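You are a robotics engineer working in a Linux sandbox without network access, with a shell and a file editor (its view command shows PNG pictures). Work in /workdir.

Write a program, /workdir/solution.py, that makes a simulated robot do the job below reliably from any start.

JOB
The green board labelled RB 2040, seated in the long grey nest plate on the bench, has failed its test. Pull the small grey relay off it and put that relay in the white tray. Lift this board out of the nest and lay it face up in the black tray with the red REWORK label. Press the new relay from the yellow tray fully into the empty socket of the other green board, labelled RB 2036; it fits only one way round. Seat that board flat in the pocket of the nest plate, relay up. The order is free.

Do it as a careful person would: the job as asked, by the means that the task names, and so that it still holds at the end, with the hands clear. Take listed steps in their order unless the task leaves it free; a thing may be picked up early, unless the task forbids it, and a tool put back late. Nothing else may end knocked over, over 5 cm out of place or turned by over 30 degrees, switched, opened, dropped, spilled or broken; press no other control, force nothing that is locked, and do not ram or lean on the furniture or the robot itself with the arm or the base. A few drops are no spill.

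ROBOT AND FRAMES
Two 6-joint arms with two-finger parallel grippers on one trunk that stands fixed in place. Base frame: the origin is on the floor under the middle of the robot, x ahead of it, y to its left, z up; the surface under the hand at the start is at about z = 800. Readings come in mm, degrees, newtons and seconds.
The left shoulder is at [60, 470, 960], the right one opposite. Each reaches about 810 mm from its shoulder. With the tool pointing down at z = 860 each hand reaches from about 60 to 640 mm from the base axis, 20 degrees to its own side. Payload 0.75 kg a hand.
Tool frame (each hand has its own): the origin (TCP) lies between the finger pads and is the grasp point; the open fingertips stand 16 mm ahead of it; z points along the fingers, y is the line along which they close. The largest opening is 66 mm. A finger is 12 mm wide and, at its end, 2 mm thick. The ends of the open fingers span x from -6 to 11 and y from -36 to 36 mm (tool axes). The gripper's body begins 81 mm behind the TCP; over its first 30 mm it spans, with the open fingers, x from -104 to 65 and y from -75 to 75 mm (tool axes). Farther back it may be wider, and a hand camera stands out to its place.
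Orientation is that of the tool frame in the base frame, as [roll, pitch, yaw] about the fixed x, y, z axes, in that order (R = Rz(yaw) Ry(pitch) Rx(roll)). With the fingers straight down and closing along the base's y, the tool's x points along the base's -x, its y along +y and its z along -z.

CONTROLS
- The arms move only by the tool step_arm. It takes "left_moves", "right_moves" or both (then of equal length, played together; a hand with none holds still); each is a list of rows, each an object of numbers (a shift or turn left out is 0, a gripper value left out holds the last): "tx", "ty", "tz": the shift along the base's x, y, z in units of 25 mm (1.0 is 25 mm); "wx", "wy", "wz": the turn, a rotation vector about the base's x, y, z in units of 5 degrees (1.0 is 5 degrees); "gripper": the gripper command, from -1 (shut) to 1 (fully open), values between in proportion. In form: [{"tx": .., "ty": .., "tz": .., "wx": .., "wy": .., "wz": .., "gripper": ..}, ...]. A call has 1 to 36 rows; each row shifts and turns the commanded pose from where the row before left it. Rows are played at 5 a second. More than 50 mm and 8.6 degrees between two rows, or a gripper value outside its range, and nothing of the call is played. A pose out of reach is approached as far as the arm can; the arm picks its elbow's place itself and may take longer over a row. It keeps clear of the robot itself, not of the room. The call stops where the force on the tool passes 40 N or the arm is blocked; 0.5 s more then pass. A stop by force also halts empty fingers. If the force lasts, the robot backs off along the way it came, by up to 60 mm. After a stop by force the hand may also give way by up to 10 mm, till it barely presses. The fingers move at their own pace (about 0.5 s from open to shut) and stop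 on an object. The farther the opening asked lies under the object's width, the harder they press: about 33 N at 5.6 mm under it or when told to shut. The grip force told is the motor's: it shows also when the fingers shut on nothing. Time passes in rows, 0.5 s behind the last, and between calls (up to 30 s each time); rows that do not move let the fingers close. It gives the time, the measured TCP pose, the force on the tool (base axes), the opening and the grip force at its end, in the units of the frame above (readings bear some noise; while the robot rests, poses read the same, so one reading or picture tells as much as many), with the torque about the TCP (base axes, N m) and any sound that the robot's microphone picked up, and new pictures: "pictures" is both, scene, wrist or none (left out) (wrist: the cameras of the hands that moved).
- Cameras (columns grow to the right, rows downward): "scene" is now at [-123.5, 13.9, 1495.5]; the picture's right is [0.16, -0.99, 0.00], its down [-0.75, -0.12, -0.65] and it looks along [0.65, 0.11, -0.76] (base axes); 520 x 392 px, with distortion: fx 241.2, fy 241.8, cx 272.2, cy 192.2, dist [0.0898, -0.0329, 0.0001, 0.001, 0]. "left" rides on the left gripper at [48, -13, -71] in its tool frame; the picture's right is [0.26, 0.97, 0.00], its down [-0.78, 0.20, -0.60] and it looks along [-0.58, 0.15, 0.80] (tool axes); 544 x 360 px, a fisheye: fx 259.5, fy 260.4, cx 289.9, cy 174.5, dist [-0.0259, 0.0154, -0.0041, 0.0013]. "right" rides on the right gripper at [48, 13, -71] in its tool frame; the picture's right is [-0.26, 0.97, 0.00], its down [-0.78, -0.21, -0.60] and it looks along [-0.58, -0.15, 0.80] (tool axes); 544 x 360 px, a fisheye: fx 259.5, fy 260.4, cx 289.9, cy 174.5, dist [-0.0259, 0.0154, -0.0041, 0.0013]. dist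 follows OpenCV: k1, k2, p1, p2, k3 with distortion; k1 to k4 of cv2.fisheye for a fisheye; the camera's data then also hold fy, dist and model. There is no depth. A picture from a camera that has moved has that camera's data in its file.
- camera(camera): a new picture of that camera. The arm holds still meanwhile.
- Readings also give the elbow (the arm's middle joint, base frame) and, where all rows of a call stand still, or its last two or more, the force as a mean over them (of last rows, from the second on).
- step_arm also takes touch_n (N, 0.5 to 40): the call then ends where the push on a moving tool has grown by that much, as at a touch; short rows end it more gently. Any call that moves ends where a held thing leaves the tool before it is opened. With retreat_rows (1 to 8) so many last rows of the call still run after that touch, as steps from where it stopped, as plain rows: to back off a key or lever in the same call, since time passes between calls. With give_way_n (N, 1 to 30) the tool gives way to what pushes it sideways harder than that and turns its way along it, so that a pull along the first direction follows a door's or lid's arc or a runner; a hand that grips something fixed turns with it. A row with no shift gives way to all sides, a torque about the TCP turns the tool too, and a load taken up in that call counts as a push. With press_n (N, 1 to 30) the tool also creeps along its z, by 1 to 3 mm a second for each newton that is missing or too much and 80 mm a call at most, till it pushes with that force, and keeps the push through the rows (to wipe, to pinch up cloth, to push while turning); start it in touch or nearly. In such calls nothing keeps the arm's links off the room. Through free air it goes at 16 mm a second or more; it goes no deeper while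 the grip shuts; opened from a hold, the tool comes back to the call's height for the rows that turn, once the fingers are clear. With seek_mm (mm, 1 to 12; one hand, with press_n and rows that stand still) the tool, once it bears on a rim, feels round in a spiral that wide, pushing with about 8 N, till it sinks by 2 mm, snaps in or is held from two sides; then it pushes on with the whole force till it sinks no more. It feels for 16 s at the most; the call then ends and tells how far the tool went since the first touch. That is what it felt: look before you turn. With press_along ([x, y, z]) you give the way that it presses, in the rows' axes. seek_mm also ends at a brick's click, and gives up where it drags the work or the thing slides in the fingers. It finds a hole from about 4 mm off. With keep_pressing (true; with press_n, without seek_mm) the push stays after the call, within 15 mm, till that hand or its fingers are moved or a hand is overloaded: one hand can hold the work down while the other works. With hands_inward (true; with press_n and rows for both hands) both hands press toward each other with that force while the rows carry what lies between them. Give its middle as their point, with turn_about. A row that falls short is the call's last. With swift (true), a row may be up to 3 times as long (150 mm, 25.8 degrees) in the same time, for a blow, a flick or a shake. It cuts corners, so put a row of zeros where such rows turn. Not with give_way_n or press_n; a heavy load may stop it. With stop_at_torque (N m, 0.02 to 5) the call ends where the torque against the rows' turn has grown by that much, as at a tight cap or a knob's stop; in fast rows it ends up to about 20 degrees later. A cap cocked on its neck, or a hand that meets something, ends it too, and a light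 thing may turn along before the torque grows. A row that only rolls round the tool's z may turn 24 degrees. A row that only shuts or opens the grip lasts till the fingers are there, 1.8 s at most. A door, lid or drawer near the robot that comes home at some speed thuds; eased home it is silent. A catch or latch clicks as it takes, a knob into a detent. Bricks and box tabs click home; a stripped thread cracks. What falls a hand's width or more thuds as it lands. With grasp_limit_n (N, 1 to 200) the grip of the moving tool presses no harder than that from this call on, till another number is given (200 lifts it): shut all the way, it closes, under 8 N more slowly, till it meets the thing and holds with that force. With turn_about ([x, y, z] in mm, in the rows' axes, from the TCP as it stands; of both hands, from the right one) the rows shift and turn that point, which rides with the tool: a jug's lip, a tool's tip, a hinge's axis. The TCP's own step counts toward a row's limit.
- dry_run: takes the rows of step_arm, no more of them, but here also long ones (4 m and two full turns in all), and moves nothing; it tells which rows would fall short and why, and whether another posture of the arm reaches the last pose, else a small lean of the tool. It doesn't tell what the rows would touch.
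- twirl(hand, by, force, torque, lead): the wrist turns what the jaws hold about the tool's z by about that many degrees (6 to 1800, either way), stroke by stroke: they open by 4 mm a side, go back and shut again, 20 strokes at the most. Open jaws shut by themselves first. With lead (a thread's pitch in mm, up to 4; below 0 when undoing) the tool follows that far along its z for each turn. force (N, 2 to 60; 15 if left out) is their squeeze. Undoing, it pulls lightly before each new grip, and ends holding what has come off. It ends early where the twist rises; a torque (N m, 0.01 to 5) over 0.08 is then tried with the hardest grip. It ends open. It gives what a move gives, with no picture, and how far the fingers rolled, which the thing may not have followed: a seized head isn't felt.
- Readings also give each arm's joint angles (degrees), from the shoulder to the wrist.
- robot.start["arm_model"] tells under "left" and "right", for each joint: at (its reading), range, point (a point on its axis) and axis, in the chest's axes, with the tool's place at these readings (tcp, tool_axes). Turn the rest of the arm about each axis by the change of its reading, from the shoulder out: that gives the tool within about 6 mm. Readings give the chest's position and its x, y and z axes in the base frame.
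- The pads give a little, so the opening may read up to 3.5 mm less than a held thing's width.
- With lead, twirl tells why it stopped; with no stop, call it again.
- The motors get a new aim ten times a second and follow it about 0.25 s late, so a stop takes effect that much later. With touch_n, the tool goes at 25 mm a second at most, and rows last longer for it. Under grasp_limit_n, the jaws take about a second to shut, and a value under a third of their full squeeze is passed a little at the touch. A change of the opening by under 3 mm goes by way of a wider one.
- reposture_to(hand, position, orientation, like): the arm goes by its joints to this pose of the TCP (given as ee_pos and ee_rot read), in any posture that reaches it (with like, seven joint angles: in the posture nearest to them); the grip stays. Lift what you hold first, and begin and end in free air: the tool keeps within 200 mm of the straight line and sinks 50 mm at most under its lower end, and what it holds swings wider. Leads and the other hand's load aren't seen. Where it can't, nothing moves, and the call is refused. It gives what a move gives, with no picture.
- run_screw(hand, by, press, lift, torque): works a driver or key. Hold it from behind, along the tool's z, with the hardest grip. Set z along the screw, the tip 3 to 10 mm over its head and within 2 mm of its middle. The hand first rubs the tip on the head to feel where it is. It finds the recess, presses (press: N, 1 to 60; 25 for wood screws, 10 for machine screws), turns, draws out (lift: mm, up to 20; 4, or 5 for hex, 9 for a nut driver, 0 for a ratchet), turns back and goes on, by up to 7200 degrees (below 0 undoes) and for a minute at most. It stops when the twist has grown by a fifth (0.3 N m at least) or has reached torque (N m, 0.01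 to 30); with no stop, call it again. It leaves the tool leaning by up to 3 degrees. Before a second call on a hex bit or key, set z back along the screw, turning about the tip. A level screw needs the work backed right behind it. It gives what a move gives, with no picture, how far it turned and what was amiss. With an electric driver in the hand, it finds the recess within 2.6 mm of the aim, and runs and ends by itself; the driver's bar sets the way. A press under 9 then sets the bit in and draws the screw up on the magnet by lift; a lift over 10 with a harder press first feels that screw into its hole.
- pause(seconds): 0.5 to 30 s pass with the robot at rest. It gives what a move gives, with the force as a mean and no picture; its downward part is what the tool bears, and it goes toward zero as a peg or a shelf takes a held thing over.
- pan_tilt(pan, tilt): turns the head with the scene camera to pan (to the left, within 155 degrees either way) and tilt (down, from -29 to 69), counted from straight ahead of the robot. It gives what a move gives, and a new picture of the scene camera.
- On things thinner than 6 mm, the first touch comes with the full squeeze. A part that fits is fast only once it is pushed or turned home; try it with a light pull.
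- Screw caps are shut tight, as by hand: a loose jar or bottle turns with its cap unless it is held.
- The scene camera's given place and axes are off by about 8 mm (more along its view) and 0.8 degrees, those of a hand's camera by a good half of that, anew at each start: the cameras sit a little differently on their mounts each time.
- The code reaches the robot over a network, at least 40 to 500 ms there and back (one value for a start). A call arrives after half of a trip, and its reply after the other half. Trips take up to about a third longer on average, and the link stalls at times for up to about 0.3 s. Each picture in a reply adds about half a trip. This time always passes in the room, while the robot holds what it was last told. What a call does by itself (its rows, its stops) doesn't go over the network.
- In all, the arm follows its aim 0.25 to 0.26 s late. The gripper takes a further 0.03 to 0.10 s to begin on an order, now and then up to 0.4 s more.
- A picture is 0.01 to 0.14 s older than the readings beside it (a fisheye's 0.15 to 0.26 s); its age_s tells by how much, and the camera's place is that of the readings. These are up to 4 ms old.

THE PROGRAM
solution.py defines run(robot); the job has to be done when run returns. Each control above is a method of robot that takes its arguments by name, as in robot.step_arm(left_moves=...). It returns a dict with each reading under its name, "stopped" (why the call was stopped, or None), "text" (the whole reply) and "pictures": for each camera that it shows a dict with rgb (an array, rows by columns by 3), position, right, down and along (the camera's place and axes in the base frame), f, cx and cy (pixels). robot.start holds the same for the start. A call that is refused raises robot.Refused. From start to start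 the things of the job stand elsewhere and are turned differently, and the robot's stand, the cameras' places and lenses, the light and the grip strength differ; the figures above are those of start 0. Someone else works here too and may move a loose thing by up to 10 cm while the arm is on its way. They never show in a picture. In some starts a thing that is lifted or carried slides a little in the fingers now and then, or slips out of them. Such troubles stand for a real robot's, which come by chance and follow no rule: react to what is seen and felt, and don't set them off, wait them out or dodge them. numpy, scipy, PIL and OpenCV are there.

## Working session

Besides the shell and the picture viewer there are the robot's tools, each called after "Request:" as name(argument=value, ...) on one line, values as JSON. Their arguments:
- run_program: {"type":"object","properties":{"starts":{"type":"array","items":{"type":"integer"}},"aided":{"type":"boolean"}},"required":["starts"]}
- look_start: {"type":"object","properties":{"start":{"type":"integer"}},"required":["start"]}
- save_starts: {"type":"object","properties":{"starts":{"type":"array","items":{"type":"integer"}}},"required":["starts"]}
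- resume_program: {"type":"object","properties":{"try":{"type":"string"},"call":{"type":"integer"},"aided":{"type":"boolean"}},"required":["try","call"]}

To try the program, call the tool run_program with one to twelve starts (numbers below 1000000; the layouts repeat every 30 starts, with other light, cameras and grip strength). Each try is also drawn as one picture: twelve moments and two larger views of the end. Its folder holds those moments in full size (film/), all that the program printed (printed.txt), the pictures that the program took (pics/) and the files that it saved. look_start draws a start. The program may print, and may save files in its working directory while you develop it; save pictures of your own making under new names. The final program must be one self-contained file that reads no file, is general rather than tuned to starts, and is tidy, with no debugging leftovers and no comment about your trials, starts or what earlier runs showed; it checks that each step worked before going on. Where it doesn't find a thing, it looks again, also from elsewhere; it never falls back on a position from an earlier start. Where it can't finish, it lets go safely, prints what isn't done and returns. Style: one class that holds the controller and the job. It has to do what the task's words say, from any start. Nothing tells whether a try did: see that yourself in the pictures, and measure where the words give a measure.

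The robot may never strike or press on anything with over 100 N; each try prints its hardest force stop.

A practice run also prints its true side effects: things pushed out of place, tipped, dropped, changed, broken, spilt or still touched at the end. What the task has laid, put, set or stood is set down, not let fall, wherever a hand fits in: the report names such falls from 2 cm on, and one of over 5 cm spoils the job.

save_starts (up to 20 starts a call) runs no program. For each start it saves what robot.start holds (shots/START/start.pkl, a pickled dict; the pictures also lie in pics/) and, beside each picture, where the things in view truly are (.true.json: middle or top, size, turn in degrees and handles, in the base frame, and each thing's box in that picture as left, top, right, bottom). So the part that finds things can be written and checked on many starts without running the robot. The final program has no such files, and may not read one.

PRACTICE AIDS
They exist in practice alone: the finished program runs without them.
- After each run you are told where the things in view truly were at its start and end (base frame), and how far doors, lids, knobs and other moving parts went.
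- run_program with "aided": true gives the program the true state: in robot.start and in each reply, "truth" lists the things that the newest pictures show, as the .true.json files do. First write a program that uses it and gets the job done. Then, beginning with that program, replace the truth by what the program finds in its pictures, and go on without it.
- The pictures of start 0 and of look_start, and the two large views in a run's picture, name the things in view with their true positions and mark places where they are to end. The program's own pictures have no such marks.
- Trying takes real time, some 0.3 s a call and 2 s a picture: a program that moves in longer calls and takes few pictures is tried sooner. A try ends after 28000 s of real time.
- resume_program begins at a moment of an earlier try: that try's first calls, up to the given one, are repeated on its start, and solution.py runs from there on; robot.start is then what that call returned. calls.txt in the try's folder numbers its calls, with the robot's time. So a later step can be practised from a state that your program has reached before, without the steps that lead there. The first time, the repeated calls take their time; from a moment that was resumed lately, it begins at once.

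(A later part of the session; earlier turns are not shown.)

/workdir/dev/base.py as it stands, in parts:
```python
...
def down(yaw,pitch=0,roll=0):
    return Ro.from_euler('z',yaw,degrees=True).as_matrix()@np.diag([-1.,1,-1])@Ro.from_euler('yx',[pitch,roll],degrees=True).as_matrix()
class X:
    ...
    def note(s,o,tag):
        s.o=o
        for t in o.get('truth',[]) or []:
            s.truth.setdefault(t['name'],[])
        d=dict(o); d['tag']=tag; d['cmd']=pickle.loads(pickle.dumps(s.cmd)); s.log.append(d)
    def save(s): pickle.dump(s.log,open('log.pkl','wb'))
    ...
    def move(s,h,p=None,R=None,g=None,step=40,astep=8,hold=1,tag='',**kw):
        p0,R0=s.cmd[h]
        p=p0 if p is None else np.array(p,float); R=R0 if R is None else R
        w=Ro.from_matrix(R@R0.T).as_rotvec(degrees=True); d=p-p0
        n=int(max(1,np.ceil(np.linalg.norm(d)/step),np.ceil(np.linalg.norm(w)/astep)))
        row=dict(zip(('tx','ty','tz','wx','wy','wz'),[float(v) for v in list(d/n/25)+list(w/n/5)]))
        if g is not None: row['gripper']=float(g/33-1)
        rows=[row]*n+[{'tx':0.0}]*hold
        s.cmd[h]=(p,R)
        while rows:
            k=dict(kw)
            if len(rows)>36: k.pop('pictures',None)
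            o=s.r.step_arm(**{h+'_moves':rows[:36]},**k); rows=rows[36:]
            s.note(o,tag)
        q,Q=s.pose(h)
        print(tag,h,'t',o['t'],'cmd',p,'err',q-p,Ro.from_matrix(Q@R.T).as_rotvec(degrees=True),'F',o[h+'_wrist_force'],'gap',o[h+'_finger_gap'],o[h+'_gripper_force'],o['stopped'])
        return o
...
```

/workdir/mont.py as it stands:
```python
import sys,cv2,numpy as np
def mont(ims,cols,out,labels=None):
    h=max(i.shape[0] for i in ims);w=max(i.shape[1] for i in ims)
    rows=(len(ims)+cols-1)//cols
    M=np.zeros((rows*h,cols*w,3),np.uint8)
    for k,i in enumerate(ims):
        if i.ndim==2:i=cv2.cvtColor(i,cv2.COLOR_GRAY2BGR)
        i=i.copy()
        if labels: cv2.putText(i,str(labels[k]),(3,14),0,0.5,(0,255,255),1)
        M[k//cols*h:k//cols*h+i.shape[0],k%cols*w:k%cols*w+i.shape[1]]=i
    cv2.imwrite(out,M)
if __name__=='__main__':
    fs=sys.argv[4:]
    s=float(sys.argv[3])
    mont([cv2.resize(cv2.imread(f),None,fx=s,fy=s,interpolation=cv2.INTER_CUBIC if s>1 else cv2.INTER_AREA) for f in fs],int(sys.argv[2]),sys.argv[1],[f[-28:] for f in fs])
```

View /workdir/view/a.png

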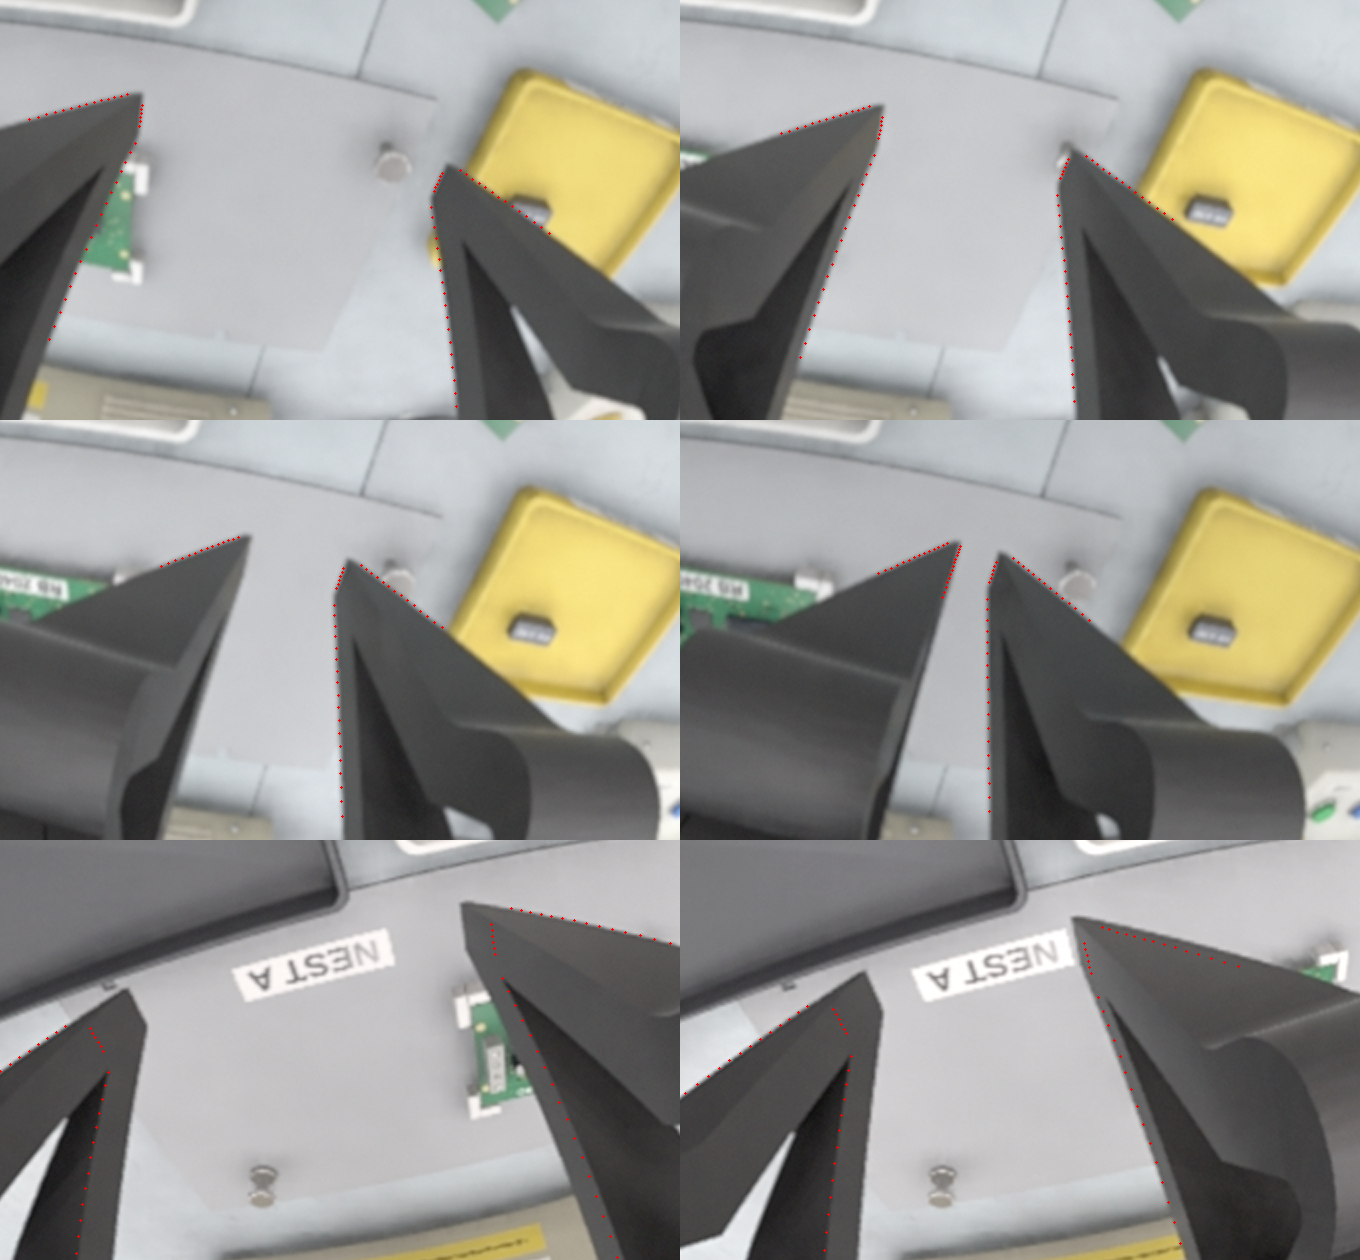

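```bash
cd /workdir; mkdir -p src; cat > src/a_geom.py <<'E'
import cv2
import numpy as np
from scipy import ndimage
from scipy.optimize import least_squares
from scipy.spatial import cKDTree
from scipy.spatial.transform import Rotation

# ---------------------------------------------------------------- rigid poses (mm, degrees)

inv, norm = np.linalg.inv, np.linalg.norm


def pose(turn=None, place=(0, 0, 0)):
    out = np.eye(4)
    out[:3, 3] = place
    if turn is not None:
        out[:3, :3] = turn
    return out


def shift(x=0.0, y=0.0, z=0.0):
    return pose(place=(x, y, z))


def spin(x=0.0, y=0.0, z=0.0):
    return pose(cv2.Rodrigues(np.radians([x, y, z]).astype(float))[0])


def from_vector(v):
    return shift(*v[:3]) @ spin(*v[3:])


def to_vector(m):
    return np.r_[m[:3, 3], Rotation.from_matrix(m[:3, :3]).as_rotvec(degrees=True)]


def between(a, b):
    """Shift and rotation vector, in the base's axes, that lead from pose a to pose b."""
    return to_vector(pose(b[:3, :3] @ a[:3, :3].T, b[:3, 3] - a[:3, 3]))


def moved(a, step):
    return pose(spin(*step[3:])[:3, :3] @ a[:3, :3], a[:3, 3] + step[:3])


def apply(m, points):
    return np.asarray(points, float) @ m[:3, :3].T + m[:3, 3]


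def yaw_of(m):
    return np.degrees(np.arctan2(m[1, 0], m[0, 0]))


def tilt_of(m):
    return np.degrees(np.arccos(np.clip(m[2, 2], -1, 1)))


def flat(x, y, z, yaw):
    return shift(x, y, z) @ spin(z=yaw)


def wrap(angle, period=360.0):
    return (angle + period / 2) % period - period / 2


def grid(*axes):
    return np.stack(np.meshgrid(*axes, indexing='ij'), -1).reshape(-1, len(axes))


def solve(residuals, size, scale=None, prior=None, rounds=4):
    """Gauss-Newton from zero; residuals beyond scale count less, the prior's count in full."""
    x = np.zeros(size)

    def both(v):
        return np.r_[residuals(v), prior(v)] if prior else residuals(v)

    for _ in range(rounds):
        r = both(x)
        weight = np.ones(len(r))
        if scale:
            count = len(r) - (len(prior(x)) if prior else 0)
            weight[:count] = 1 / np.sqrt(scale ** 2 + r[:count] ** 2)
        slopes = np.stack([(both(x + 1e-3 * e) - r) / 1e-3 for e in np.eye(size)], 1) * weight[:, None]
        x -= np.linalg.solve(slopes.T @ slopes + 1e-6 * np.eye(size), slopes.T @ (r * weight))
    return x


# ---------------------------------------------------------------- cameras

def project(pic, points):
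    """Pixels of points given in the camera's frame."""
    x, y, z = np.moveaxis(points, -1, 0)
    k = pic.get('dist', np.zeros(5))
    if pic.get('model') == 'fisheye':
        r = np.hypot(x, y) + 1e-9
        t = np.arctan2(r, z)
        s = t * np.polyval([k[3], k[2], k[1], k[0], 1], t * t) / r
        a, b = x * s, y * s
    else:
        x, y = x / np.maximum(z, 1.0), y / np.maximum(z, 1.0)
        r2 = np.minimum(x * x + y * y, 2.8)
        s = np.polyval([k[4], k[1], k[0], 1], r2)
        a, b = x * s + k[3] * r2, y * s + k[2] * r2
    return np.stack([pic['f'] * a + pic['cx'], pic.get('fy', pic['f']) * b + pic['cy']], -1)


def rays(pic, pixels):
    """Unit directions, in the frame of a hand's camera, of these pixels."""
    a = (pixels[..., 0] - pic['cx']) / pic['f']
    b = (pixels[..., 1] - pic['cy']) / pic['fy']
    k = pic['dist']
    t = d = np.hypot(a, b) + 1e-9
    for _ in range(6):
        t = d / np.polyval([k[3], k[2], k[1], k[0], 1], t * t)
    return np.stack([np.sin(t) * a / d, np.sin(t) * b / d, np.cos(t)], -1)


def on_plane(pic, camera, pixels, z):
    """x and y where the pixels' rays meet the level plane at height z."""
    d = rays(pic, pixels) @ camera[:3, :3].T
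    return camera[:2, 3] + d[..., :2] * ((z - camera[2, 3]) / np.minimum(d[..., 2:], -1e-3))


def sample(image, pixels, mode=cv2.INTER_LINEAR):
    """Image values at an array of pixels of any shape; zero outside the picture."""
    count = pixels.size // 2
    padded = np.zeros((-(-max(count, 1) // 1024) * 1024, 2), np.float32)
    padded[:count] = np.clip(pixels.reshape(-1, 2), -9, 9999)
    values = cv2.remap(image, padded.reshape(-1, 1024, 2), None, mode)
    return values.reshape((-1,) + image.shape[2:])[:count].reshape(pixels.shape[:-1] + image.shape[2:])


def grey_of(pic):
    return pic['rgb'].astype(np.float32).mean(2)


def blur(image, sigma):
    return cv2.GaussianBlur(image, (0, 0), sigma)


def edge_pixels(pic, seen, edges):
    """Pixels and outward picture normals of edge points (rows of point, tangent, outward)."""
    point, along, out = edges[:, 0], edges[:, 1], edges[:, 2]
    at = project(pic, apply(seen, point))
    tangent = project(pic, apply(seen, point + 0.1 * along)) - at
    normal = tangent[:, ::-1] * [1, -1] / (norm(tangent, axis=1)[:, None] + 1e-12)
    outward = project(pic, apply(seen, point + 0.1 * out)) - at
    return at, normal * np.sign((outward * normal).sum(1))[:, None]


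def find_steps(image, at, normal, reach, signed=True):
    """The strongest rise (or, unsigned, change) of the image along each normal: pixel and slope."""
    s = np.arange(-reach - 3, reach + 3.01, 0.125)
    line = at[:, None] + s[None, :, None] * normal[:, None]
    slope = 8 * ndimage.gaussian_filter1d(sample(image, line), 6, axis=1, order=1)[:, 24:-24]
    if not signed:
        slope = norm(slope.reshape(slope.shape[:2] + (-1,)), axis=2)
    best = slope.argmax(1)
    inner = (best > 0) & (best < slope.shape[1] - 1)
    return line[np.arange(len(at)), best + 24], slope.max(1) * inner


def segment(start, along, steps, outward):
    return [(np.add(start, np.multiply(t, along)), along, outward) for t in steps]


E
cat > src/b_fingers.py <<'E'
# ---------------------------------------------------------------- the fingers, as the hand's camera sees them

TIP = np.array([3.4, 0.0, 16.0])      # middle between the fingers' end edges, tool frame
TIP_HALF = 4.87                       # half the length of an end edge
TIP_THICK = 1.95
FRONT_FLARE, BACK_FLARE, OUTER_FLARE, INNER_FLARE = 0.2, 0.364, 0.438, 0.101


def finger_edges(gap):
    """The outline of both wide open fingers."""
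    y, rows = gap / 2, []
    rows += segment(TIP + [0, y, 0], (1, 0, 0), np.linspace(-3, 3, 8), (0, 0, 1))
    rows += segment(TIP + [-TIP_HALF, y, 0], (-BACK_FLARE, INNER_FLARE, -1), np.linspace(2, 44, 20), (-1, 0, 0))
    rows += segment(TIP + [TIP_HALF, y + TIP_THICK, 0], (FRONT_FLARE, OUTER_FLARE, -1),
                    np.linspace(2, 26, 14), (0, 1, 0))
    rows = np.array(rows, float)
    return np.concatenate([rows, rows * [1, -1, 1]])


def fit_mount(views, given):
    """The camera's pose in the tool frame from (picture, gap) pairs, and the share of outline that agrees."""
    pic, gap = views[0]
    edges = finger_edges(gap)
    _, normal = edge_pixels(pic, inv(given), edges)
    offsets = grid(np.arange(-14, 14.1), np.arange(-11, 11.1), np.arange(-22, 22.1))
    at = project(pic, apply(inv(given), edges[None, :, 0] - offsets[:, None]))
    grey = blur(grey_of(pic), 1.5)
    contrast = np.tanh((sample(grey, at + 3 * normal) - sample(grey, at - 3 * normal)) / 60)
    mount = shift(*offsets[contrast.mean(1).argmax()]) @ given
    for reach in (6, 3, 2):
        found = []
        for pic, gap in views:
            edges = finger_edges(gap)
            at, normal = edge_pixels(pic, inv(mount), edges)
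            step, slope = find_steps(grey_of(pic), at, normal, reach)
            found.append((pic, edges[slope > 8, 0], step[slope > 8], normal[slope > 8]))

        def misses(v):
            seen = inv(mount @ from_vector(v))
            return np.concatenate([((project(p, apply(seen, e)) - s) * n).sum(1) for p, e, s, n in found])

        def prior(v):
            return to_vector(inv(given) @ mount @ from_vector(v)) / [4, 4, 8, 0.25, 0.25, 0.25]

        mount = mount @ from_vector(solve(misses, 6, reach / 8, prior))
    return mount, (abs(misses(np.zeros(6))) < 0.6).sum() / (len(edges) * len(views))


def open_view(pic, mount, gap):
    """1 where the picture shows the room, 0 on the fingers and at the picture's border."""
    height, width = pic['rgb'].shape[:2]
    mask = np.zeros((height, width), np.uint8)
    cv2.circle(mask, (int(pic['cx']), int(pic['cy'])), int(1.06 * pic['f']), 1, -1)
    for side in (1, -1):
        rings = []
        for t in np.arange(0, 73, 8.0):
            xs = (TIP_HALF + FRONT_FLARE * t, -TIP_HALF - BACK_FLARE * t)
            ys = (gap / 2 + INNER_FLARE * t, gap / 2 + TIP_THICK + OUTER_FLARE * t)
            rings.append(project(pic, apply(inv(mount), [TIP + [x, side * y, -t] for x in xs for y in ys])))
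        for near, far in zip(rings, rings[1:]):
            cv2.fillConvexPoly(mask, cv2.convexHull(np.round(np.r_[near, far]).astype(np.int32)), 0)
    mask[[0, -1]] = mask[:, [0, -1]] = 0
    return cv2.erode(mask, cv2.getStructuringElement(cv2.MORPH_ELLIPSE, (5, 5))).astype(np.float32)


E
cd dev; python3 - <<'E'
from geo import *
Ms,D=pickle.load(open('Ms2.pkl','rb'))
D=(D[:,:2]+[0.03,0.03])/1.003
import textwrap
s=textwrap.fill(', '.join('(%.2f,_%.2f)'%tuple(d) for d in D),112,initial_indent='    ',subsequent_indent='    ').replace('_',' ')
open('../src/c_board.py','w').write('''# ---------------------------------------------------------------- the boards
# Board frame: origin in the middle of the upper face, x toward the socket's end, y toward the label.

BOARD_HALF = np.array([50.0, 35.0])
BOARD_THICK = 1.6
VIAS = np.pad([
'''+s+'''], ((0, 0), (0, 1)))


def bright_dots(pic):
    """Pixels of the small round bright spots that lie on green."""
    if 'dots' in pic:
        return pic['dots']
    rgb = pic['rgb'].astype(np.float32)
    light = np.log(rgb[..., 0] + 0.5 * rgb[..., 1] + 20)
    r = blur(light, 1.0) - blur(light, 2.0)
    green = (greenness(blur(rgb, 1.5)) > 0.07).astype(np.uint8)
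    green = cv2.dilate(cv2.morphologyEx(green, cv2.MORPH_CLOSE, np.ones((31, 31))), np.ones((9, 9)))
    j, i = np.nonzero((r == cv2.dilate(r, np.ones((3, 3)))) & (r > 0.012) & (green > 0) & (pic['open'] > 0))
    dx, dy = (r[j, i + 1] - r[j, i - 1]) / 2, (r[j + 1, i] - r[j - 1, i]) / 2
    xx, yy = r[j, i + 1] + r[j, i - 1] - 2 * r[j, i], r[j + 1, i] + r[j - 1, i] - 2 * r[j, i]
    xy = (r[j + 1, i + 1] + r[j - 1, i - 1] - r[j + 1, i - 1] - r[j - 1, i + 1]) / 4
    det = np.maximum(xx * yy - xy * xy, 1e-12)
    dots = np.c_[i - (yy * dx - xy * dy) / det, j - (xx * dy - xy * dx) / det]
    pic['dots'] = dots[det > 0.15 * (xx + yy) ** 2]
    return pic['dots']


def greenness(rgb):
    return (rgb[..., 1] - np.maximum(rgb[..., 0], 0.92 * rgb[..., 2])) / (rgb[..., 1] + 25)


def fit_board(pic, seen, reaches=(4, 2.5, 1.5, 0.9)):
    """Refines a board's pose in the camera's frame on its vias; gives the pose and how many agree."""
    dots = bright_dots(pic)
    if len(dots) < 8:
        return seen, 0
    tree, start = cKDTree(dots), seen
    for reach in reaches:
        distance, nearest = tree.query(project(pic, apply(seen, VIAS)))
        vias, spots = VIAS[distance < reach], dots[nearest[distance < reach]]
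        if len(vias) < 6:
            return start, 0
        seen = seen @ from_vector(solve(
            lambda v: (project(pic, apply(seen @ from_vector(v), vias)) - spots).ravel(), 6, reach / 5,
            lambda v: to_vector(inv(start) @ seen @ from_vector(v)) / [10, 10, 10, 3, 3, 5], 3))
    distance, nearest = tree.query(project(pic, apply(seen, VIAS)))
    return seen, len(set(nearest[distance < 0.5]))


def search_board(pic, guess, radius, swing):
    """Looks for a board within radius and swing of a guessed pose in the camera's frame."""
    spots = on_plane(pic, inv(guess), bright_dots(pic), 0.0)
    spots = spots[norm(spots, axis=1) < radius + 62]
    best = guess, 0
    if len(spots) < 8:
        return best
    cell, guesses = 1.25, []
    cells = int(2 * radius / cell) + 1
    eye = inv(guess)[:3, 3]
    for yaw, scale in grid(np.arange(-swing, swing + 0.1, 2.5), np.arange(0.88, 1.13, 0.04)):
        votes = (spots[:, None] - scale * apply(spin(z=yaw), VIAS)[None, :, :2]).reshape(-1, 2)
        votes = ((votes[abs(votes).max(1) < radius] + radius) / cell).astype(int)
        tally = np.bincount(votes[:, 0] * cells + votes[:, 1], minlength=cells * cells).reshape(cells, cells)
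        tally = tally[1:, 1:] + tally[:-1, 1:] + tally[1:, :-1] + tally[:-1, :-1]
        place = (np.array(np.unravel_index(tally.argmax(), tally.shape)) + 1) * cell - radius
        guesses.append((tally.max(), *(eye + (np.r_[place, 0] - eye) / scale), yaw))
    for _, x, y, z, yaw in sorted(guesses, reverse=True)[:25]:
        seen, count = fit_board(pic, guess @ flat(x, y, z, yaw), (3, 3, 2.5, 1.5, 0.9))
        if count > best[1]:
            best = seen, count
        if count >= 22:
            break
    return best


''')
E
cat > lib.py <<'E'
import glob,pickle,sys,json,time
sys.path.insert(0,'/workdir')
from mont import mont
for _f in sorted(glob.glob('/workdir/src/[a-y]_*.py')): exec(compile(open(_f).read(),_f,'exec'))
np.set_printoptions(precision=2,suppress=True,linewidth=200)
def load(run): return pickle.load(open(f'/workdir/runs/{run}/log.pkl','rb'))
def gam(im,g=0.65): return (255*(np.clip(im,0,255)/255.)**g).astype('uint8')
def bgr(im): return np.ascontiguousarray(im[...,::-1])
def campose(c): return pose(np.c_[c['right'],c['down'],c['along']],c['position'])
def tool(o,h): return pose(Rotation.from_euler('xyz',o[h+'_ee_rot'],degrees=True).as_matrix(),o[h+'_ee_pos'])
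def ortho(M): return pose(Rotation.from_matrix(M[:3,:3]).as_matrix(),M[:3,3])
def up(c,s=2,g=0.65): return cv2.resize(bgr(gam(c['rgb'],g)),None,fx=s,fy=s,interpolation=cv2.INTER_CUBIC)
def dots(im,uv,s=2,col=(0,0,255),r=1):
    for u in np.reshape(uv,(-1,2)):cv2.circle(im,tuple(np.round((u+.5)*s-.5).astype(int).tolist()),r,col,-1)
def rect(c,M,x0,x1,y0,y1,res,z=0,img=None):
    X,Y=np.meshgrid(np.arange(x0,x1+1e-6,res),np.arange(y1,y0-1e-6,-res))
    return sample(c['rgb'] if img is None else img,project(c,apply(M,np.stack([X,Y,X*0+z],-1))),cv2.INTER_CUBIC)
E
cat > t_board.py <<'E'
from lib import *
A=[]
for s in range(20):
    d=pickle.load(open(f'/workdir/shots/{s}/start.pkl','rb'))
    for h in('left','right'):
        g=ortho(inv(tool(d,h))@campose(d['pictures'][h]));m,q=fit_mount([(d['pictures'][h],66)],g);A.append(np.r_[to_vector(inv(g)@m),q])
A=np.array(A);print(A.mean(0),A.std(0),abs(A).max(0));print(A[:,6])
data={}
for s in (0,3,5,8,9,16):
    L=load(f'005_start{s}');tr={}
    for h in('left','right'):
        V=[o for o in L if o['tag']=='fing' and h in o['pictures']]
        g=ortho(inv(tool(V[0],h))@campose(V[0]['pictures'][h]));t0=time.time()
        m,q=fit_mount([(o['pictures'][h],o[h+'_finger_gap']) for o in V[:2]],g)
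        m1,q1=fit_mount([(L[0]['pictures'][h],66)],g)
        print(s,h,to_vector(inv(g)@m),round(q,2),to_vector(m@inv(m1)))
        out=[];cs=[];t0=time.time()
        for o in L:
            for t in o.get('truth') or []: tr[t['name']]=t
            if o['tag'] in('b1','b2') and h in o['pictures']:
                c=o['pictures'][h];c['open']=open_view(c,m,66);t=tr['relay board' if o['tag']=='b1' else 'empty-socket board']
                B=flat(*t['centre'][:2],811.6 if o['tag']=='b1' else 801.6,t['yaw'])
                S,n=search_board(c,inv(tool(o,h)@m)@B,40,180);cs.append((int(norm(S[:3,3])),n))
                if n>=14: out.append(dict(q=o[h+'_joint angles'],read=tool(o,h),S=m@S,B=B,tag=o['tag'],n=n,F=o[h+'_wrist_force'],cmd=o['cmd'][h]))
        print(cs,round((time.time()-t0)/len(cs),2));data[s,h]=(out,L[0]['arm_model'][h],L[0]['chest position'])
pickle.dump(data,open('kin.pkl','wb'))
E
python3 t_board.py
```

```text
[ 0.28  0.69 -1.3  -0.08  0.13  0.02  0.95] [3.27 2.99 4.36 0.24 0.29 0.29 0.05] [ 8.89  6.21 10.03  0.73  0.57  0.55  1.  ]
[0.96 0.8  0.99 0.9  0.95 0.93 0.99 0.89 0.94 0.93 0.99 0.96 0.96 0.85 0.99 0.85 1.   1.   0.94 0.98 0.94 0.82 1.   0.93 0.95 1.   0.99 0.94 0.99 0.96 1.   0.98 0.99 1.   1.   0.99 0.96 0.9  0.99
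 0.98]
0 left [ 0.56 -2.63  4.77  0.05  0.37 -0.25] 0.96 [-0.05  0.04  0.08  0.   -0.01  0.02]
[(163, 34), (203, 24), (164, 36), (179, 31), (182, 32), (210, 23), (178, 35), (179, 31), (146, 33), (175, 30), (178, 31), (176, 38), (167, 37), (181, 31), (171, 35), (191, 34), (221, 27), (198, 34)] 0.33
0 right [ 2.68  1.06 -4.52  0.16  0.17 -0.24] 0.96 [-0.09 -0.01  0.19  0.02  0.07  0.05]
[(177, 21), (176, 19), (189, 23), (214, 16), (222, 9), (157, 21), (151, 19), (145, 20), (149, 24), (153, 25)] 0.52
3 left [  3.29  -1.61 -10.92  -0.18   0.53   0.16] 0.96 [ 0.22 -0.03 -0.46 -0.02  0.02  0.01]
[(200, 23), (162, 26), (183, 29), (223, 14), (213, 19), (209, 21), (206, 16), (178, 16), (214, 13), (217, 17), (225, 26), (184, 30), (199, 26), (177, 27), (209, 22), (220, 13), (204, 27), (158, 34)] 0.39
3 right [ 3.2   0.51  0.6  -0.75 -0.17  0.46] 0.98 [ 0.09  0.01 -0.24 -0.01 -0.04 -0.02]
[(195, 18), (198, 15), (208, 15), (175, 20), (180, 18), (164, 24), (180, 23), (156, 17), (170, 28), (226, 16)] 0.49
5 left [-8.29 -6.14  2.33 -0.1  -0.24 -0.05] 0.95 [-0.13  0.09  0.22  0.07  0.04  0.04]
[(195, 12), (170, 25), (209, 18), (202, 21), (200, 23), (191, 28), (223, 24), (208, 18), (154, 21), (216, 14), (213, 28), (181, 37), (220, 29), (168, 36), (181, 34), (213, 31), (195, 32), (195, 29)] 0.41
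5 right [-1.09 -0.9   5.32 -0.12 -0.3  -0.14] 0.94 [ 0.07  0.04 -0.11  0.05  0.04  0.08]
[(170, 17), (215, 16), (210, 17), (203, 14), (200, 18), (166, 23), (171, 18), (175, 20), (173, 20), (155, 21)] 0.54
8 left [-6.68  0.15 -1.65 -0.09  0.5   0.1 ] 0.98 [-0.08  0.05  0.21 -0.06  0.14 -0.06]
[(182, 18), (189, 17), (150, 28), (190, 24), (174, 27), (183, 24), (217, 20), (170, 28), (180, 25), (150, 10), (160, 30), (186, 22), (199, 22), (134, 21), (177, 20), (162, 23), (205, 18), (181, 30)] 0.37
8 right [ 1.14 -1.52 -9.41 -0.13 -0.56 -0.64] 0.98 [0.01 0.03 0.   0.1  0.04 0.09]
[(209, 21), (196, 28), (197, 25), (207, 27), (225, 20), (213, 24), (220, 23), (188, 28), (208, 27), (183, 27)] 0.35
9 left [ 3.25 -3.88 -2.94 -0.1   0.38 -0.48] 0.94 [-0.07  0.02  0.23 -0.05  0.07 -0.04]
[(187, 24), (205, 26), (186, 28), (228, 21), (171, 27), (167, 30), (209, 26), (182, 26), (206, 26), (215, 27), (228, 30), (180, 30), (174, 30), (175, 29), (206, 32), (223, 28), (233, 17), (164, 29)] 0.32
9 right [ 0.36  2.19 -5.94 -0.16 -0.51  0.5 ] 0.98 [-0.05 -0.03  0.11 -0.02  0.04  0.02]
[(219, 15), (234, 26), (183, 20), (166, 23), (234, 20), (202, 14), (197, 27), (192, 25), (189, 29), (214, 16)] 0.46
16 left [-3.52 -0.28 -5.97 -0.02 -0.11 -0.21] 0.96 [ 0.01  0.04 -0.08  0.08  0.04  0.05]
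[(182, 26), (186, 26), (164, 24), (210, 27), (175, 23), (170, 28), (187, 30), (193, 31), (162, 25), (232, 18), (189, 31), (213, 29), (158, 26), (196, 22), (199, 30), (225, 31), (188, 30), (208, 26)] 0.4
16 right [-4.66  5.82 -0.98  0.13 -0.05  0.02] 0.94 [ 0.12  0.01 -0.37 -0.04  0.1   0.01]
[(186, 22), (183, 20), (210, 26), (164, 14), (220, 15), (186, 18), (183, 16), (147, 14), (222, 12), (200, 10)] 0.6
```

```bash
cd /workdir/dev; cat > t_kin.py <<'E'
from lib import *
data=pickle.load(open('kin.pkl','rb'))
J=[0,1,3,4,5,6]
def frames(am,ch,q):
    M=shift(*ch);F=[]
    for k,j in enumerate(J):
        a=np.array(am['axis'][j]);a/=norm(a);p=np.array(am['point'][j])
        F.append((apply(M,p),M[:3,:3]@a))
        M=M@shift(*p)@spin(*(a*(q[k]-am['at'][j])))@shift(*-p)
    return M@ortho(pose(np.array(am['tool_axes']).T,am['tcp'])),F
def fk(am,ch,q): return frames(am,ch,q)[0]
def jac(am,ch,q):
    M,F=frames(am,ch,q);return np.array([np.r_[np.cross(a,M[:3,3]-p)*np.pi/180,a] for p,a in F]).T
def grav(am,ch,q):
    M,F=frames(am,ch,q)
    ms=[(1,0.8,(F[1][0]+F[2][0]*2)/3),(2,0.75,(F[2][0]+F[4][0])/2),(4,0.9,M[:3,3]-110*M[:3,2]-10*M[:3,0])]
    return np.array([sum(np.cross(c-p,[0,0,-9.81*m])@a/1000 for l,m,c in ms if l>=k or l==4) for k,(p,a) in enumerate(F)])
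if __name__=='__main__':
  for key,(out,am,ch) in data.items():
    out=[o for o in out if o['n']>=17]
    Q=np.array([np.array(o['q'])[J] for o in out])
    e=np.array([between(fk(am,ch,q),o['read']) for q,o in zip(Q,out)])
    Js=[jac(am,ch,q) for q in Q];G=[grav(am,ch,q) for q in Q]
    raw=np.array([between(o['B'],o['read']@o['S']) for o in out])
    print(key,len(out),'fk-read',abs(e).max(0),'\n   raw mean',raw.mean(0),'sd',raw.std(0))
    if key[1]=='right': continue
    for mode in (0,1,2):
        def res(v):
            r=[]
            for o,j,g in zip(out,Js,G):
                B=moved(o['B'],[v[12],v[13],0,0,0,v[14]]) if o['tag']=='b2' else o['B']
                r.append(between(B,moved(o['read'],j@(v[:6]+v[6:12]*g))@from_vector(v[15:21])@o['S']))
            return np.array(r)
        pr=np.r_[[3]*6,np.array([.001,.2,.2,1,1,.001]) if mode else [1e-4]*6,.4,.4,.3,[5,5,5,2,2,2] if mode==2 else [1e-4]*6]
        r=least_squares(lambda v:np.r_[(res(v)/[.5,.5,.5,.3,.3,.1]).ravel(),v/pr],np.zeros(21),x_scale=pr)
        print('   ',mode,r.x[:12],r.x[15:],'res',res(r.x).std(0))
E
python3 t_kin.py
```

```text
(0, 'left') 18 fk-read [0.55 0.93 0.62 0.09 0.12 0.15] 
   raw mean [ 1.79 -5.28 -0.92 -1.13 -1.08  2.65] sd [1.43 1.79 1.55 0.77 0.38 0.25]
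    0 [-0.24  0.35 -0.79 -0.24  1.79 -2.82  0.   -0.   -0.   -0.   -0.    0.  ] [-0. -0.  0.  0. -0.  0.] res [0.6  0.74 0.65 0.16 0.28 0.05]
    1 [-0.23  1.2  -1.19 -0.27  2.17 -2.8   0.   -0.07 -0.02 -0.78 -0.25  0.  ] [ 0. -0. -0.  0.  0.  0.] res [0.46 0.52 0.45 0.25 0.11 0.06]
    2 [-0.24  1.44 -1.14 -0.31  2.   -1.65  0.   -0.09 -0.01 -1.11 -0.52  0.  ] [ 0.16 -0.17 -1.31  0.06  0.06  1.15] res [0.45 0.48 0.41 0.29 0.09 0.05]
(0, 'right') 8 fk-read [0.49 0.76 0.88 0.11 0.05 0.08] 
   raw mean [ 0.52 -1.22 -4.78 -0.63  1.12 -2.18] sd [0.83 0.65 0.65 0.29 0.17 0.2 ]
(3, 'left') 13 fk-read [0.62 0.44 0.48 0.12 0.09 0.09] 
   raw mean [-4.32 -3.09 -0.84 -2.94  2.51  0.93] sd [5.72 3.03 4.31 0.75 1.07 0.8 ]
    0 [ 1.74  0.66 -1.44 -4.51  1.44  2.52 -0.    0.    0.    0.    0.    0.  ] [ 0.  0. -0. -0. -0. -0.] res [0.31 0.45 0.66 0.33 0.5  0.07]
    1 [ 1.76  0.35 -1.91 -4.52  1.22  2.53  0.    0.02  0.19  0.39 -0.04  0.  ] [-0.  0. -0.  0. -0. -0.] res [0.3  0.28 0.58 0.3  0.48 0.07]
    2 [ 1.76  0.96 -1.85 -4.52  1.54  1.4  -0.   -0.01  0.07  0.25 -0.11 -0.  ] [ 0.57  0.01 -1.19 -0.02 -0.37 -1.17] res [0.29 0.26 0.43 0.28 0.48 0.05]
(3, 'right') 7 fk-read [0.56 0.48 1.   0.09 0.06 0.1 ] 
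   raw mean [ 2.89 -5.92 -2.21 -0.36  1.66  0.65] sd [1.54 1.24 0.87 0.25 0.33 0.28]
(5, 'left') 16 fk-read [0.52 0.58 0.67 0.09 0.09 0.1 ] 
   raw mean [ 2.95 -0.62 -3.83  3.04 -2.45 -3.69] sd [6.27 5.59 3.08 0.43 0.34 0.43]
    0 [-1.37 -0.98  0.93  3.97 -0.42  0.56  0.    0.    0.    0.    0.    0.  ] [ 0.  0. -0.  0. -0.  0.] res [0.73 0.68 0.99 0.18 0.21 0.07]
    1 [-1.39 -1.79  1.    4.01 -0.74  0.54 -0.    0.09  0.03  0.62  0.32  0.  ] [ 0. -0. -0.  0. -0. -0.] res [0.27 0.3  0.35 0.24 0.32 0.07]
    2 [-1.39 -0.84  0.99  4.   -0.58  0.12 -0.    0.03 -0.07  0.17 -0.01 -0.  ] [ 0.75  0.01 -2.54  0.08 -0.24 -0.43] res [0.21 0.19 0.22 0.18 0.16 0.05]
(5, 'right') 8 fk-read [0.33 0.64 0.45 0.08 0.07 0.09] 
   raw mean [ 1.43 -5.66 -5.92  0.21  3.18 -2.67] sd [1.95 2.18 0.66 0.16 0.37 0.42]
(8, 'left') 17 fk-read [0.66 0.62 0.56 0.11 0.1  0.12] 
   raw mean [ 1.07 -1.46 -2.34  0.72 -0.99 -4.51] sd [1.41 0.64 1.72 1.1  1.75 0.29]
    0 [ 0.06 -0.09 -0.37 -0.18  0.92  5.32 -0.    0.    0.    0.    0.    0.  ] [ 0. -0. -0.  0. -0. -0.] res [0.48 0.49 0.81 0.33 0.24 0.08]
    1 [ 0.05 -0.37 -1.17 -0.14  0.69  5.3   0.    0.02  0.26  0.01  0.14  0.  ] [ 0. -0. -0.  0. -0. -0.] res [0.4  0.38 0.62 0.3  0.26 0.07]
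    2 [ 0.01 -0.2  -1.16 -0.11  0.76  3.71 -0.    0.01  0.22 -0.07 -0.01  0.  ] [ 0.46 -0.35 -0.67  0.01 -0.13 -1.51] res [0.28 0.36 0.61 0.28 0.24 0.06]
(8, 'right') 10 fk-read [0.46 0.35 0.63 0.09 0.08 0.08] 
   raw mean [ 0.72  0.1  -0.71 -0.81  0.14  6.94] sd [1.12 1.68 0.49 0.83 0.8  0.21]
(9, 'left') 18 fk-read [0.49 0.43 0.69 0.08 0.1  0.12] 
   raw mean [-0.77 -0.97 -0.25 -0.45  0.9   0.68] sd [1.04 0.67 0.71 0.42 0.34 0.16]
    0 [ 0.33 -0.05 -0.03 -0.88  0.07 -0.12  0.    0.    0.   -0.    0.    0.  ] [ 0. -0. -0. -0. -0. -0.] res [0.54 0.33 0.71 0.38 0.33 0.08]
    1 [ 0.35 -0.35 -0.24 -0.93 -0.13 -0.1  -0.    0.03  0.09 -0.19  0.26  0.  ] [ 0. -0. -0. -0. -0. -0.] res [0.5  0.3  0.69 0.33 0.32 0.07]
    2 [ 0.31 -0.   -0.27 -0.88  0.09 -0.4  -0.    0.01  0.03 -0.06  0.27  0.  ] [ 0.55 -0.7  -0.53 -0.19 -0.3  -0.21] res [0.5  0.25 0.55 0.3  0.33 0.07]
(9, 'right') 7 fk-read [0.41 0.29 0.53 0.07 0.11 0.09] 
   raw mean [ 3.69 -5.29 -4.91 -1.98  0.   -0.74] sd [1.71 1.18 2.24 0.29 0.47 0.46]
(16, 'left') 18 fk-read [0.62 0.36 0.53 0.06 0.06 0.11] 
   raw mean [ 2.29  8.21 -2.68  2.46  0.5  -1.22] sd [2.68 2.57 3.05 0.27 0.43 0.34]
    0 [-0.   -0.74  0.84  1.58 -1.67  0.94  0.    0.    0.    0.    0.    0.  ] [ 0. -0. -0. -0. -0.  0.] res [0.75 1.11 0.92 0.28 0.36 0.07]
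    1 [ 0.01 -1.59  0.58  1.53 -2.09  0.97  0.    0.07  0.18  1.05  0.23  0.  ] [ 0. -0. -0. -0. -0.  0.] res [0.5  0.52 0.37 0.36 0.49 0.07]
    2 [-0.04 -1.1   0.38  1.64 -1.92  0.88 -0.    0.04  0.18  1.08 -0.04 -0.  ] [ 0.85 -0.72 -1.06 -0.26 -0.44  0.08] res [0.44 0.53 0.46 0.15 0.37 0.07]
(16, 'right') 4 fk-read [0.44 0.79 0.35 0.05 0.07 0.08] 
   raw mean [ 2.93 -1.99 -4.85 -0.47  0.61 -3.24] sd [0.77 0.44 0.5  0.18 0.28 0.19]
```

```bash
cd /workdir; cat > dev/e4.py <<'E'
def run(robot):
    x=X(robot)
    try:
        x.move('left',[430,250,900],down(-90))
        for ax in range(6):
            for sg,n in ((1,10),(-1,14)):
                for i in range(n):
                    p,R=x.cmd['left'];d=np.zeros(6);d[ax]=sg*[1,1,2,.3,.3,.3][ax]
                    x.move('left',p+d[:3],Ro.from_rotvec(d[3:],degrees=True).as_matrix()@R,hold=0,tag='st')
        for i in range(6):
            x.note(robot.pause(seconds=4),'pause')
        print(x.o['text'])
        print(robot.dry_run(left_moves=[{'tx':4.0},{'tx':4.0},{'tx':4.0}]))
        print(robot.dry_run(left_moves=[{'tz':1.0}]))
    finally: x.save()
E
cat dev/base.py dev/e4.py | sed 's/^        print(tag,h/        0 and print(tag,h/' > solution.py
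cat > dev/t_fric.py <<'E'
from t_kin import *
for s in (0,3,5,8,9,16):
    L=load(f'005_start{s}')
    for h in('left','right'):
        am=L[0]['arm_model'][h];E=[]
        for o in L[3:]:
            if o['tag'] in('b1','b2') and h in o['pictures']:
                q=np.array(o[h+'_joint angles'])[J];E.append(np.linalg.solve(jac(am,[0,0,960],q),between(pose(o['cmd'][h][1],o['cmd'][h][0]),tool(o,h))))
        E=np.array(E);print(s,h,'min',E.min(0),'max',E.max(0))
        if (s,h) in((3,'left'),(9,'left')):print(E.T)
for o in load('005_start0'):
    if o['stopped']:print(o['stopped'],o['cmd']['right'][0],o['right_ee_pos'],o['right_joint angles'],o['right_wrist_force'],o['left_wrist_force'])
E
cd dev; python3 t_fric.py
```

```text
0 left min [-0.46 -0.99 -0.91 -0.83 -1.66 -1.15] max [0.68 2.41 2.67 1.47 1.54 0.77]
0 right min [  -2.21   -7.95 -109.05   -4.3   -10.09  -75.28] max [ 1.94 57.23 17.08  9.15 54.2   4.59]
3 left min [-0.77 -0.96 -1.45 -0.78 -1.39 -2.71] max [0.51 2.61 2.25 2.5  2.04 0.04]
[[-0.35 -0.61 -0.3  -0.12 -0.38 -0.14 -0.51 -0.34 -0.19 -0.05 -0.45 -0.31 -0.72 -0.16 -0.77  0.51 -0.58  0.27]
 [ 0.1   2.61  0.82  1.67  2.38 -0.45  2.15  1.04  1.73 -0.96 -0.08 -0.52 -0.75  1.27  0.61 -0.64  1.83  0.93]
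 [ 0.15 -1.33 -1.45  0.97 -0.62  1.26 -0.32  0.39  0.55  2.25 -0.24 -0.16  0.64 -0.13  0.02  0.9  -0.63  0.42]
 [ 1.33  2.34  1.18  0.24  1.57  0.8   1.58  2.5  -0.03  0.08  1.32  0.72  1.26  0.65  1.11 -0.78  1.07 -0.01]
 [ 0.86  2.04  1.75 -0.8   0.9  -0.75  0.42 -0.03 -1.08 -1.39  1.23  0.28  0.04  0.47  0.74 -0.22  1.04 -0.18]
 [-0.68 -2.04 -1.19 -0.3  -0.98 -1.02 -0.98 -2.71 -0.04 -0.11 -0.53 -0.71 -0.67 -0.13 -1.36  0.04 -0.19 -0.1 ]]
3 right min [-0.61 -1.27  0.15 -0.05 -1.33 -2.73] max [ 0.08  2.07  2.44  2.59  0.8  -0.01]
5 left min [-1.24 -1.06 -1.35 -0.17 -1.35 -8.46] max [-0.18  1.98  2.07  8.07  2.91  0.21]
5 right min [-1.02 -1.13 -1.42  0.53 -1.15 -6.31] max [-0.08  2.37  2.16  5.79  3.11 -1.  ]
8 left min [ -0.34 -35.1  -11.11  -3.92 -43.23  -2.4 ] max [ 2.15  9.86 76.1   2.56  7.11 22.12]
8 right min [  -1.2  -105.43    1.8    -5.22 -109.71  -19.16] max [  2.34  -0.61 211.36   6.72  -0.87  -0.16]
9 left min [-1.01 -1.11 -1.27 -0.22 -0.97 -2.15] max [0.11 2.46 2.   2.01 2.27 0.1 ]
[[-0.02  0.11 -0.64 -0.08 -0.55 -0.24 -0.15 -0.17 -0.37 -0.51 -1.   -0.94 -0.38 -1.01 -0.83 -0.61 -0.86 -0.36]
 [-1.11  1.9   2.46 -0.55  2.07  0.09  2.11  0.18 -0.02  0.83  0.11  1.62 -1.02  1.13 -0.78  1.51  0.13  0.58]
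 [ 2.    0.19 -1.27  1.08 -0.28 -0.13 -0.14  0.71  0.25  0.86 -0.59 -1.05  0.77 -1.    0.31 -1.26 -0.74 -0.15]
 [ 0.43  0.02  2.01  0.47  1.81  0.89  0.36  0.5   1.27  0.89  0.63  0.84  0.23  1.67  1.    0.7   1.   -0.22]
 [-0.97 -0.45  1.87 -0.32  0.61  1.43 -0.33 -0.45  0.38 -0.29  2.18  2.27  0.21  1.87  0.74  2.03  1.79  0.48]
 [ 0.1  -0.09 -1.85 -0.6  -1.77 -0.24 -0.49 -0.64 -0.76 -1.01 -0.52 -1.44 -0.66 -2.15 -1.56 -1.09 -0.1  -0.2 ]]
9 right min [ -1.18 -53.25   0.19  -2.39 -55.52  -7.48] max [  0.61   1.32 106.     4.37   1.64  -1.29]
16 left min [-1.5  -1.07 -1.12 -0.87 -1.6  -4.46] max [0.39 2.21 2.48 3.63 2.39 0.76]
16 right min [ -0.83  -1.65  -0.44  -0.5   -1.53 -20.75] max [ 0.12  1.75  2.98 20.25  2.08  0.55]
stopped in row 4 (right hand): the force on the tool passed its limit at 40 N (the readings are from after the stop); the commanded pose is now the measured one [492.    56.03 916.87] [486.5, 79.9, 866.6] [50.3, 61.4, 0.0, 31.6, 8.0, 55.7, -12.6] [-14.9, -18.1, -0.3] [-0.2, -0.5, -0.2]
stopped in row 8 (right hand): the force on the tool passed its limit at 40 N (the readings are from after the stop); the commanded pose is now the measured one [475.34  72.65 921.37] [475.5, 80.5, 868.3] [50.3, 61.4, 0.0, 30.7, 10.6, 58.8, -96.4] [-23.5, -27.4, -1.5] [0.6, -0.7, 0.7]
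```

Request:
run_program(starts=[9])

```text
start 9: the program ran to its end; ended at 184 s after 153 calls; force stops 0; side effects: none; picture: runs/006_start9/film.png
truly, at the start (base frame, mm): relay board middle [455.0, 10.0, 816.0], turned 90.0 degrees; plug-in relay middle [451.0, 28.0, 820.0], turned 90.0 degrees; weighing tray middle [275.0, 10.0, 817.0], turned 90.0 degrees; rework tray top [285.0, -210.0, 804.0], turned 90.0 degrees; empty-socket board middle [276.0, 165.0, 806.0], turned 178.0 degrees; grey nest pocket top [455.0, 10.0, 809.0], turned 90.0 degrees; plug-in relay middle [400.0, 265.0, 810.0], turned 90.0 degrees; relay tray middle [385.0, 290.0, 809.0], turned 90.0 degrees; nest plate middle [455.0, -20.0, 812.0], turned 90.0 degrees; rework tray middle [285.0, -210.0, 811.0], turned 90.0 degrees; start button middle [555.0, 497.0, 860.0], slid to -0.0 (shut 0.0, open 4.0)
truly, at the end (base frame, mm): relay board middle [455.0, 10.0, 816.0], turned 90.0 degrees; plug-in relay middle [451.0, 28.0, 820.0], turned 90.0 degrees; weighing tray middle [275.0, 10.0, 817.0], turned 90.0 degrees; rework tray top [285.0, -210.0, 804.0], turned 90.0 degrees; empty-socket board middle [276.0, 165.0, 806.0], turned 178.0 degrees; grey nest pocket top [455.0, 10.0, 809.0], turned 90.0 degrees; plug-in relay middle [400.0, 265.0, 810.0], turned 90.0 degrees; relay tray middle [385.0, 290.0, 809.0], turned 90.0 degrees; nest plate middle [455.0, -20.0, 812.0], turned 90.0 degrees; start button middle [555.0, 497.0, 860.0], slid to -0.0 (shut 0.0, open 4.0); rework tray middle [285.0, -210.0, 811.0], turned 90.0 degrees; emergency stop button middle [620.0, 505.0, 878.0], slid to 0.0 (shut 0.0, open 8.0); reset button middle [555.0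, 555.0, 860.0], slid to -0.0 (shut 0.0, open 4.0); outer clamp bar middle [824.0, 217.0, 917.0], turned to 0.0 degrees (shut 0.0, open 88.0); mode dial middle [580.0, 630.0, 864.0], turned to 0.0 degrees (shut 0.0, open 120.0); outer toggle clamp middle [835.0, 245.0, 952.0], turned to -0.0 degrees (shut 0.0, open 58.0)
truly, parts that move: start button slides from 0 (shut) to 4 (open) mm: -0 at the start, -0 to -0 on the way, -0 at the end; emergency stop button slides from 0 (shut) to 8 (open) mm: 0 at the start, 0 to 0 on the way, 0 at the end; reset button slides from 0 (shut) to 4 (open) mm: -0 at the start, -0 to -0 on the way, -0 at the end; outer clamp bar turns from 0 (shut) to 88 (open) degrees: 0 at the start, 0 to 0 on the way, 0 at the end; outer toggle clamp turns from 0 (shut) to 58 (open) degrees: -0 at the start, -0 to -0 on the way, -0 at the end; mode dial turns from 0 (shut) to 120 (open) degrees: 0 at the start, 0 to 0 on the way, 0 at the end
t: 183.5
left_ee_pos: [422.8, 248.0, 888.1]
left_ee_rot: [-179.0, 1.3, 89.0]
left_wrist_force: [2.5, -1.1, -1.3]
left_mean force: [2.81, -1.73, -1.3]
left_wrist_torque: [0.04, 0.01, -0.02]
left_finger_gap: 65.8
left_gripper_force: 0.0
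left_joint angles: [30.7, 19.8, 0.0, 96.8, 1.8, 63.7, -61.1]
left_elbow: [195.6, 390.0, 1220.7]
right_ee_pos: [280.7, -72.5, 1079.8]
right_ee_rot: [-179.2, -0.2, 179.9]
right_wrist_force: [0.4, 0.0, -0.1]
right_mean force: [0.07, -0.12, -0.04]
right_wrist_torque: [0.02, -0.01, -0.02]
right_finger_gap: 65.8
right_gripper_force: 0.1
right_joint angles: [61.1, 21.2, 0.0, 56.9, -0.2, 102.7, 61.0]
right_elbow: [141.0, -325.4, 1218.1]
chest position: [0.2, -0.1, 960.0]
chest axes: [[1.0, 0.0, 0.0], [0.0, 1.0, 0.0], [0.0, 0.0, 1.0]]
head pan, tilt: [-6.6, 46.0]
{'stopped': None, 'text': 'left hand would fall short: row 2, 3 (row 2: the arm is stretched; short by 17.0 mm and 0.0 degrees; no clear posture reaches the last pose from here)', 'left hand would fall short': 'row 2, 3 (row 2: the arm is stretched; short by 17.0 mm and 0.0 degrees; no clear posture reaches the last pose from here)', 'pictures': {}}
{'stopped': None, 'text': 'every row is in reach', 'every row is in reach': '', 'pictures': {}}
```

```bash
cd /workdir/dev; python3 -c "import matplotlib; print(matplotlib.__version__)"; cat > t_step.py <<'E'
from t_kin import *
def ik(am,M,q):
    q=np.array(q,float)
    for i in range(6): q+=np.linalg.solve(jac(am,[0,0,960],q),between(fk(am,[0,0,960],q),M))
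    return q
if __name__=='__main__':
    L=load('006_start9');h='left';am=L[0]['arm_model'][h];A=[]
    for o in L[1:]:
        q=np.array(o[h+'_joint angles'])[J];A.append(np.r_[ik(am,pose(o['cmd'][h][1],o['cmd'][h][0]),q),ik(am,tool(o,h),q),o[h+'_wrist_force'],o['cmd'][h][0],o[h+'_ee_pos']])
    A=np.array(A);A[:,:12]-=np.r_[A[0,:6],A[0,:6]]
    import matplotlib;matplotlib.use('Agg');import matplotlib.pyplot as plt
    f,ax=plt.subplots(5,2,figsize=(15,12));ax=ax.ravel()
    for k in range(6):ax[k].plot(A[:,k],'.-');ax[k].plot(A[:,6+k],'.-');ax[k].plot(A[:,6+k]-A[:,k],'g-');ax[k].grid();ax[k].set_title(f'q{k}')
    ax[6].plot(A[:,12:15]);ax[6].grid()
    for k in range(3):ax[7+k].plot(A[:,15+k],'.-');ax[7+k].plot(A[:,18+k],'.-');ax[7+k].grid()
    plt.tight_layout();plt.savefig('../view/a.png',dpi=90)
E
python3 t_step.py
```

```text
Traceback (most recent call last):
  File "<string>", line 1, in <module>
    import matplotlib; print(matplotlib.__version__)
    ^^^^^^^^^^^^^^^^^
ModuleNotFoundError: No module named 'matplotlib'
Traceback (most recent call last):
  File "/workdir/dev/t_step.py", line 11, in <module>
    import matplotlib;matplotlib.use('Agg');import matplotlib.pyplot as plt
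    ^^^^^^^^^^^^^^^^^
ModuleNotFoundError: No module named 'matplotlib'
```

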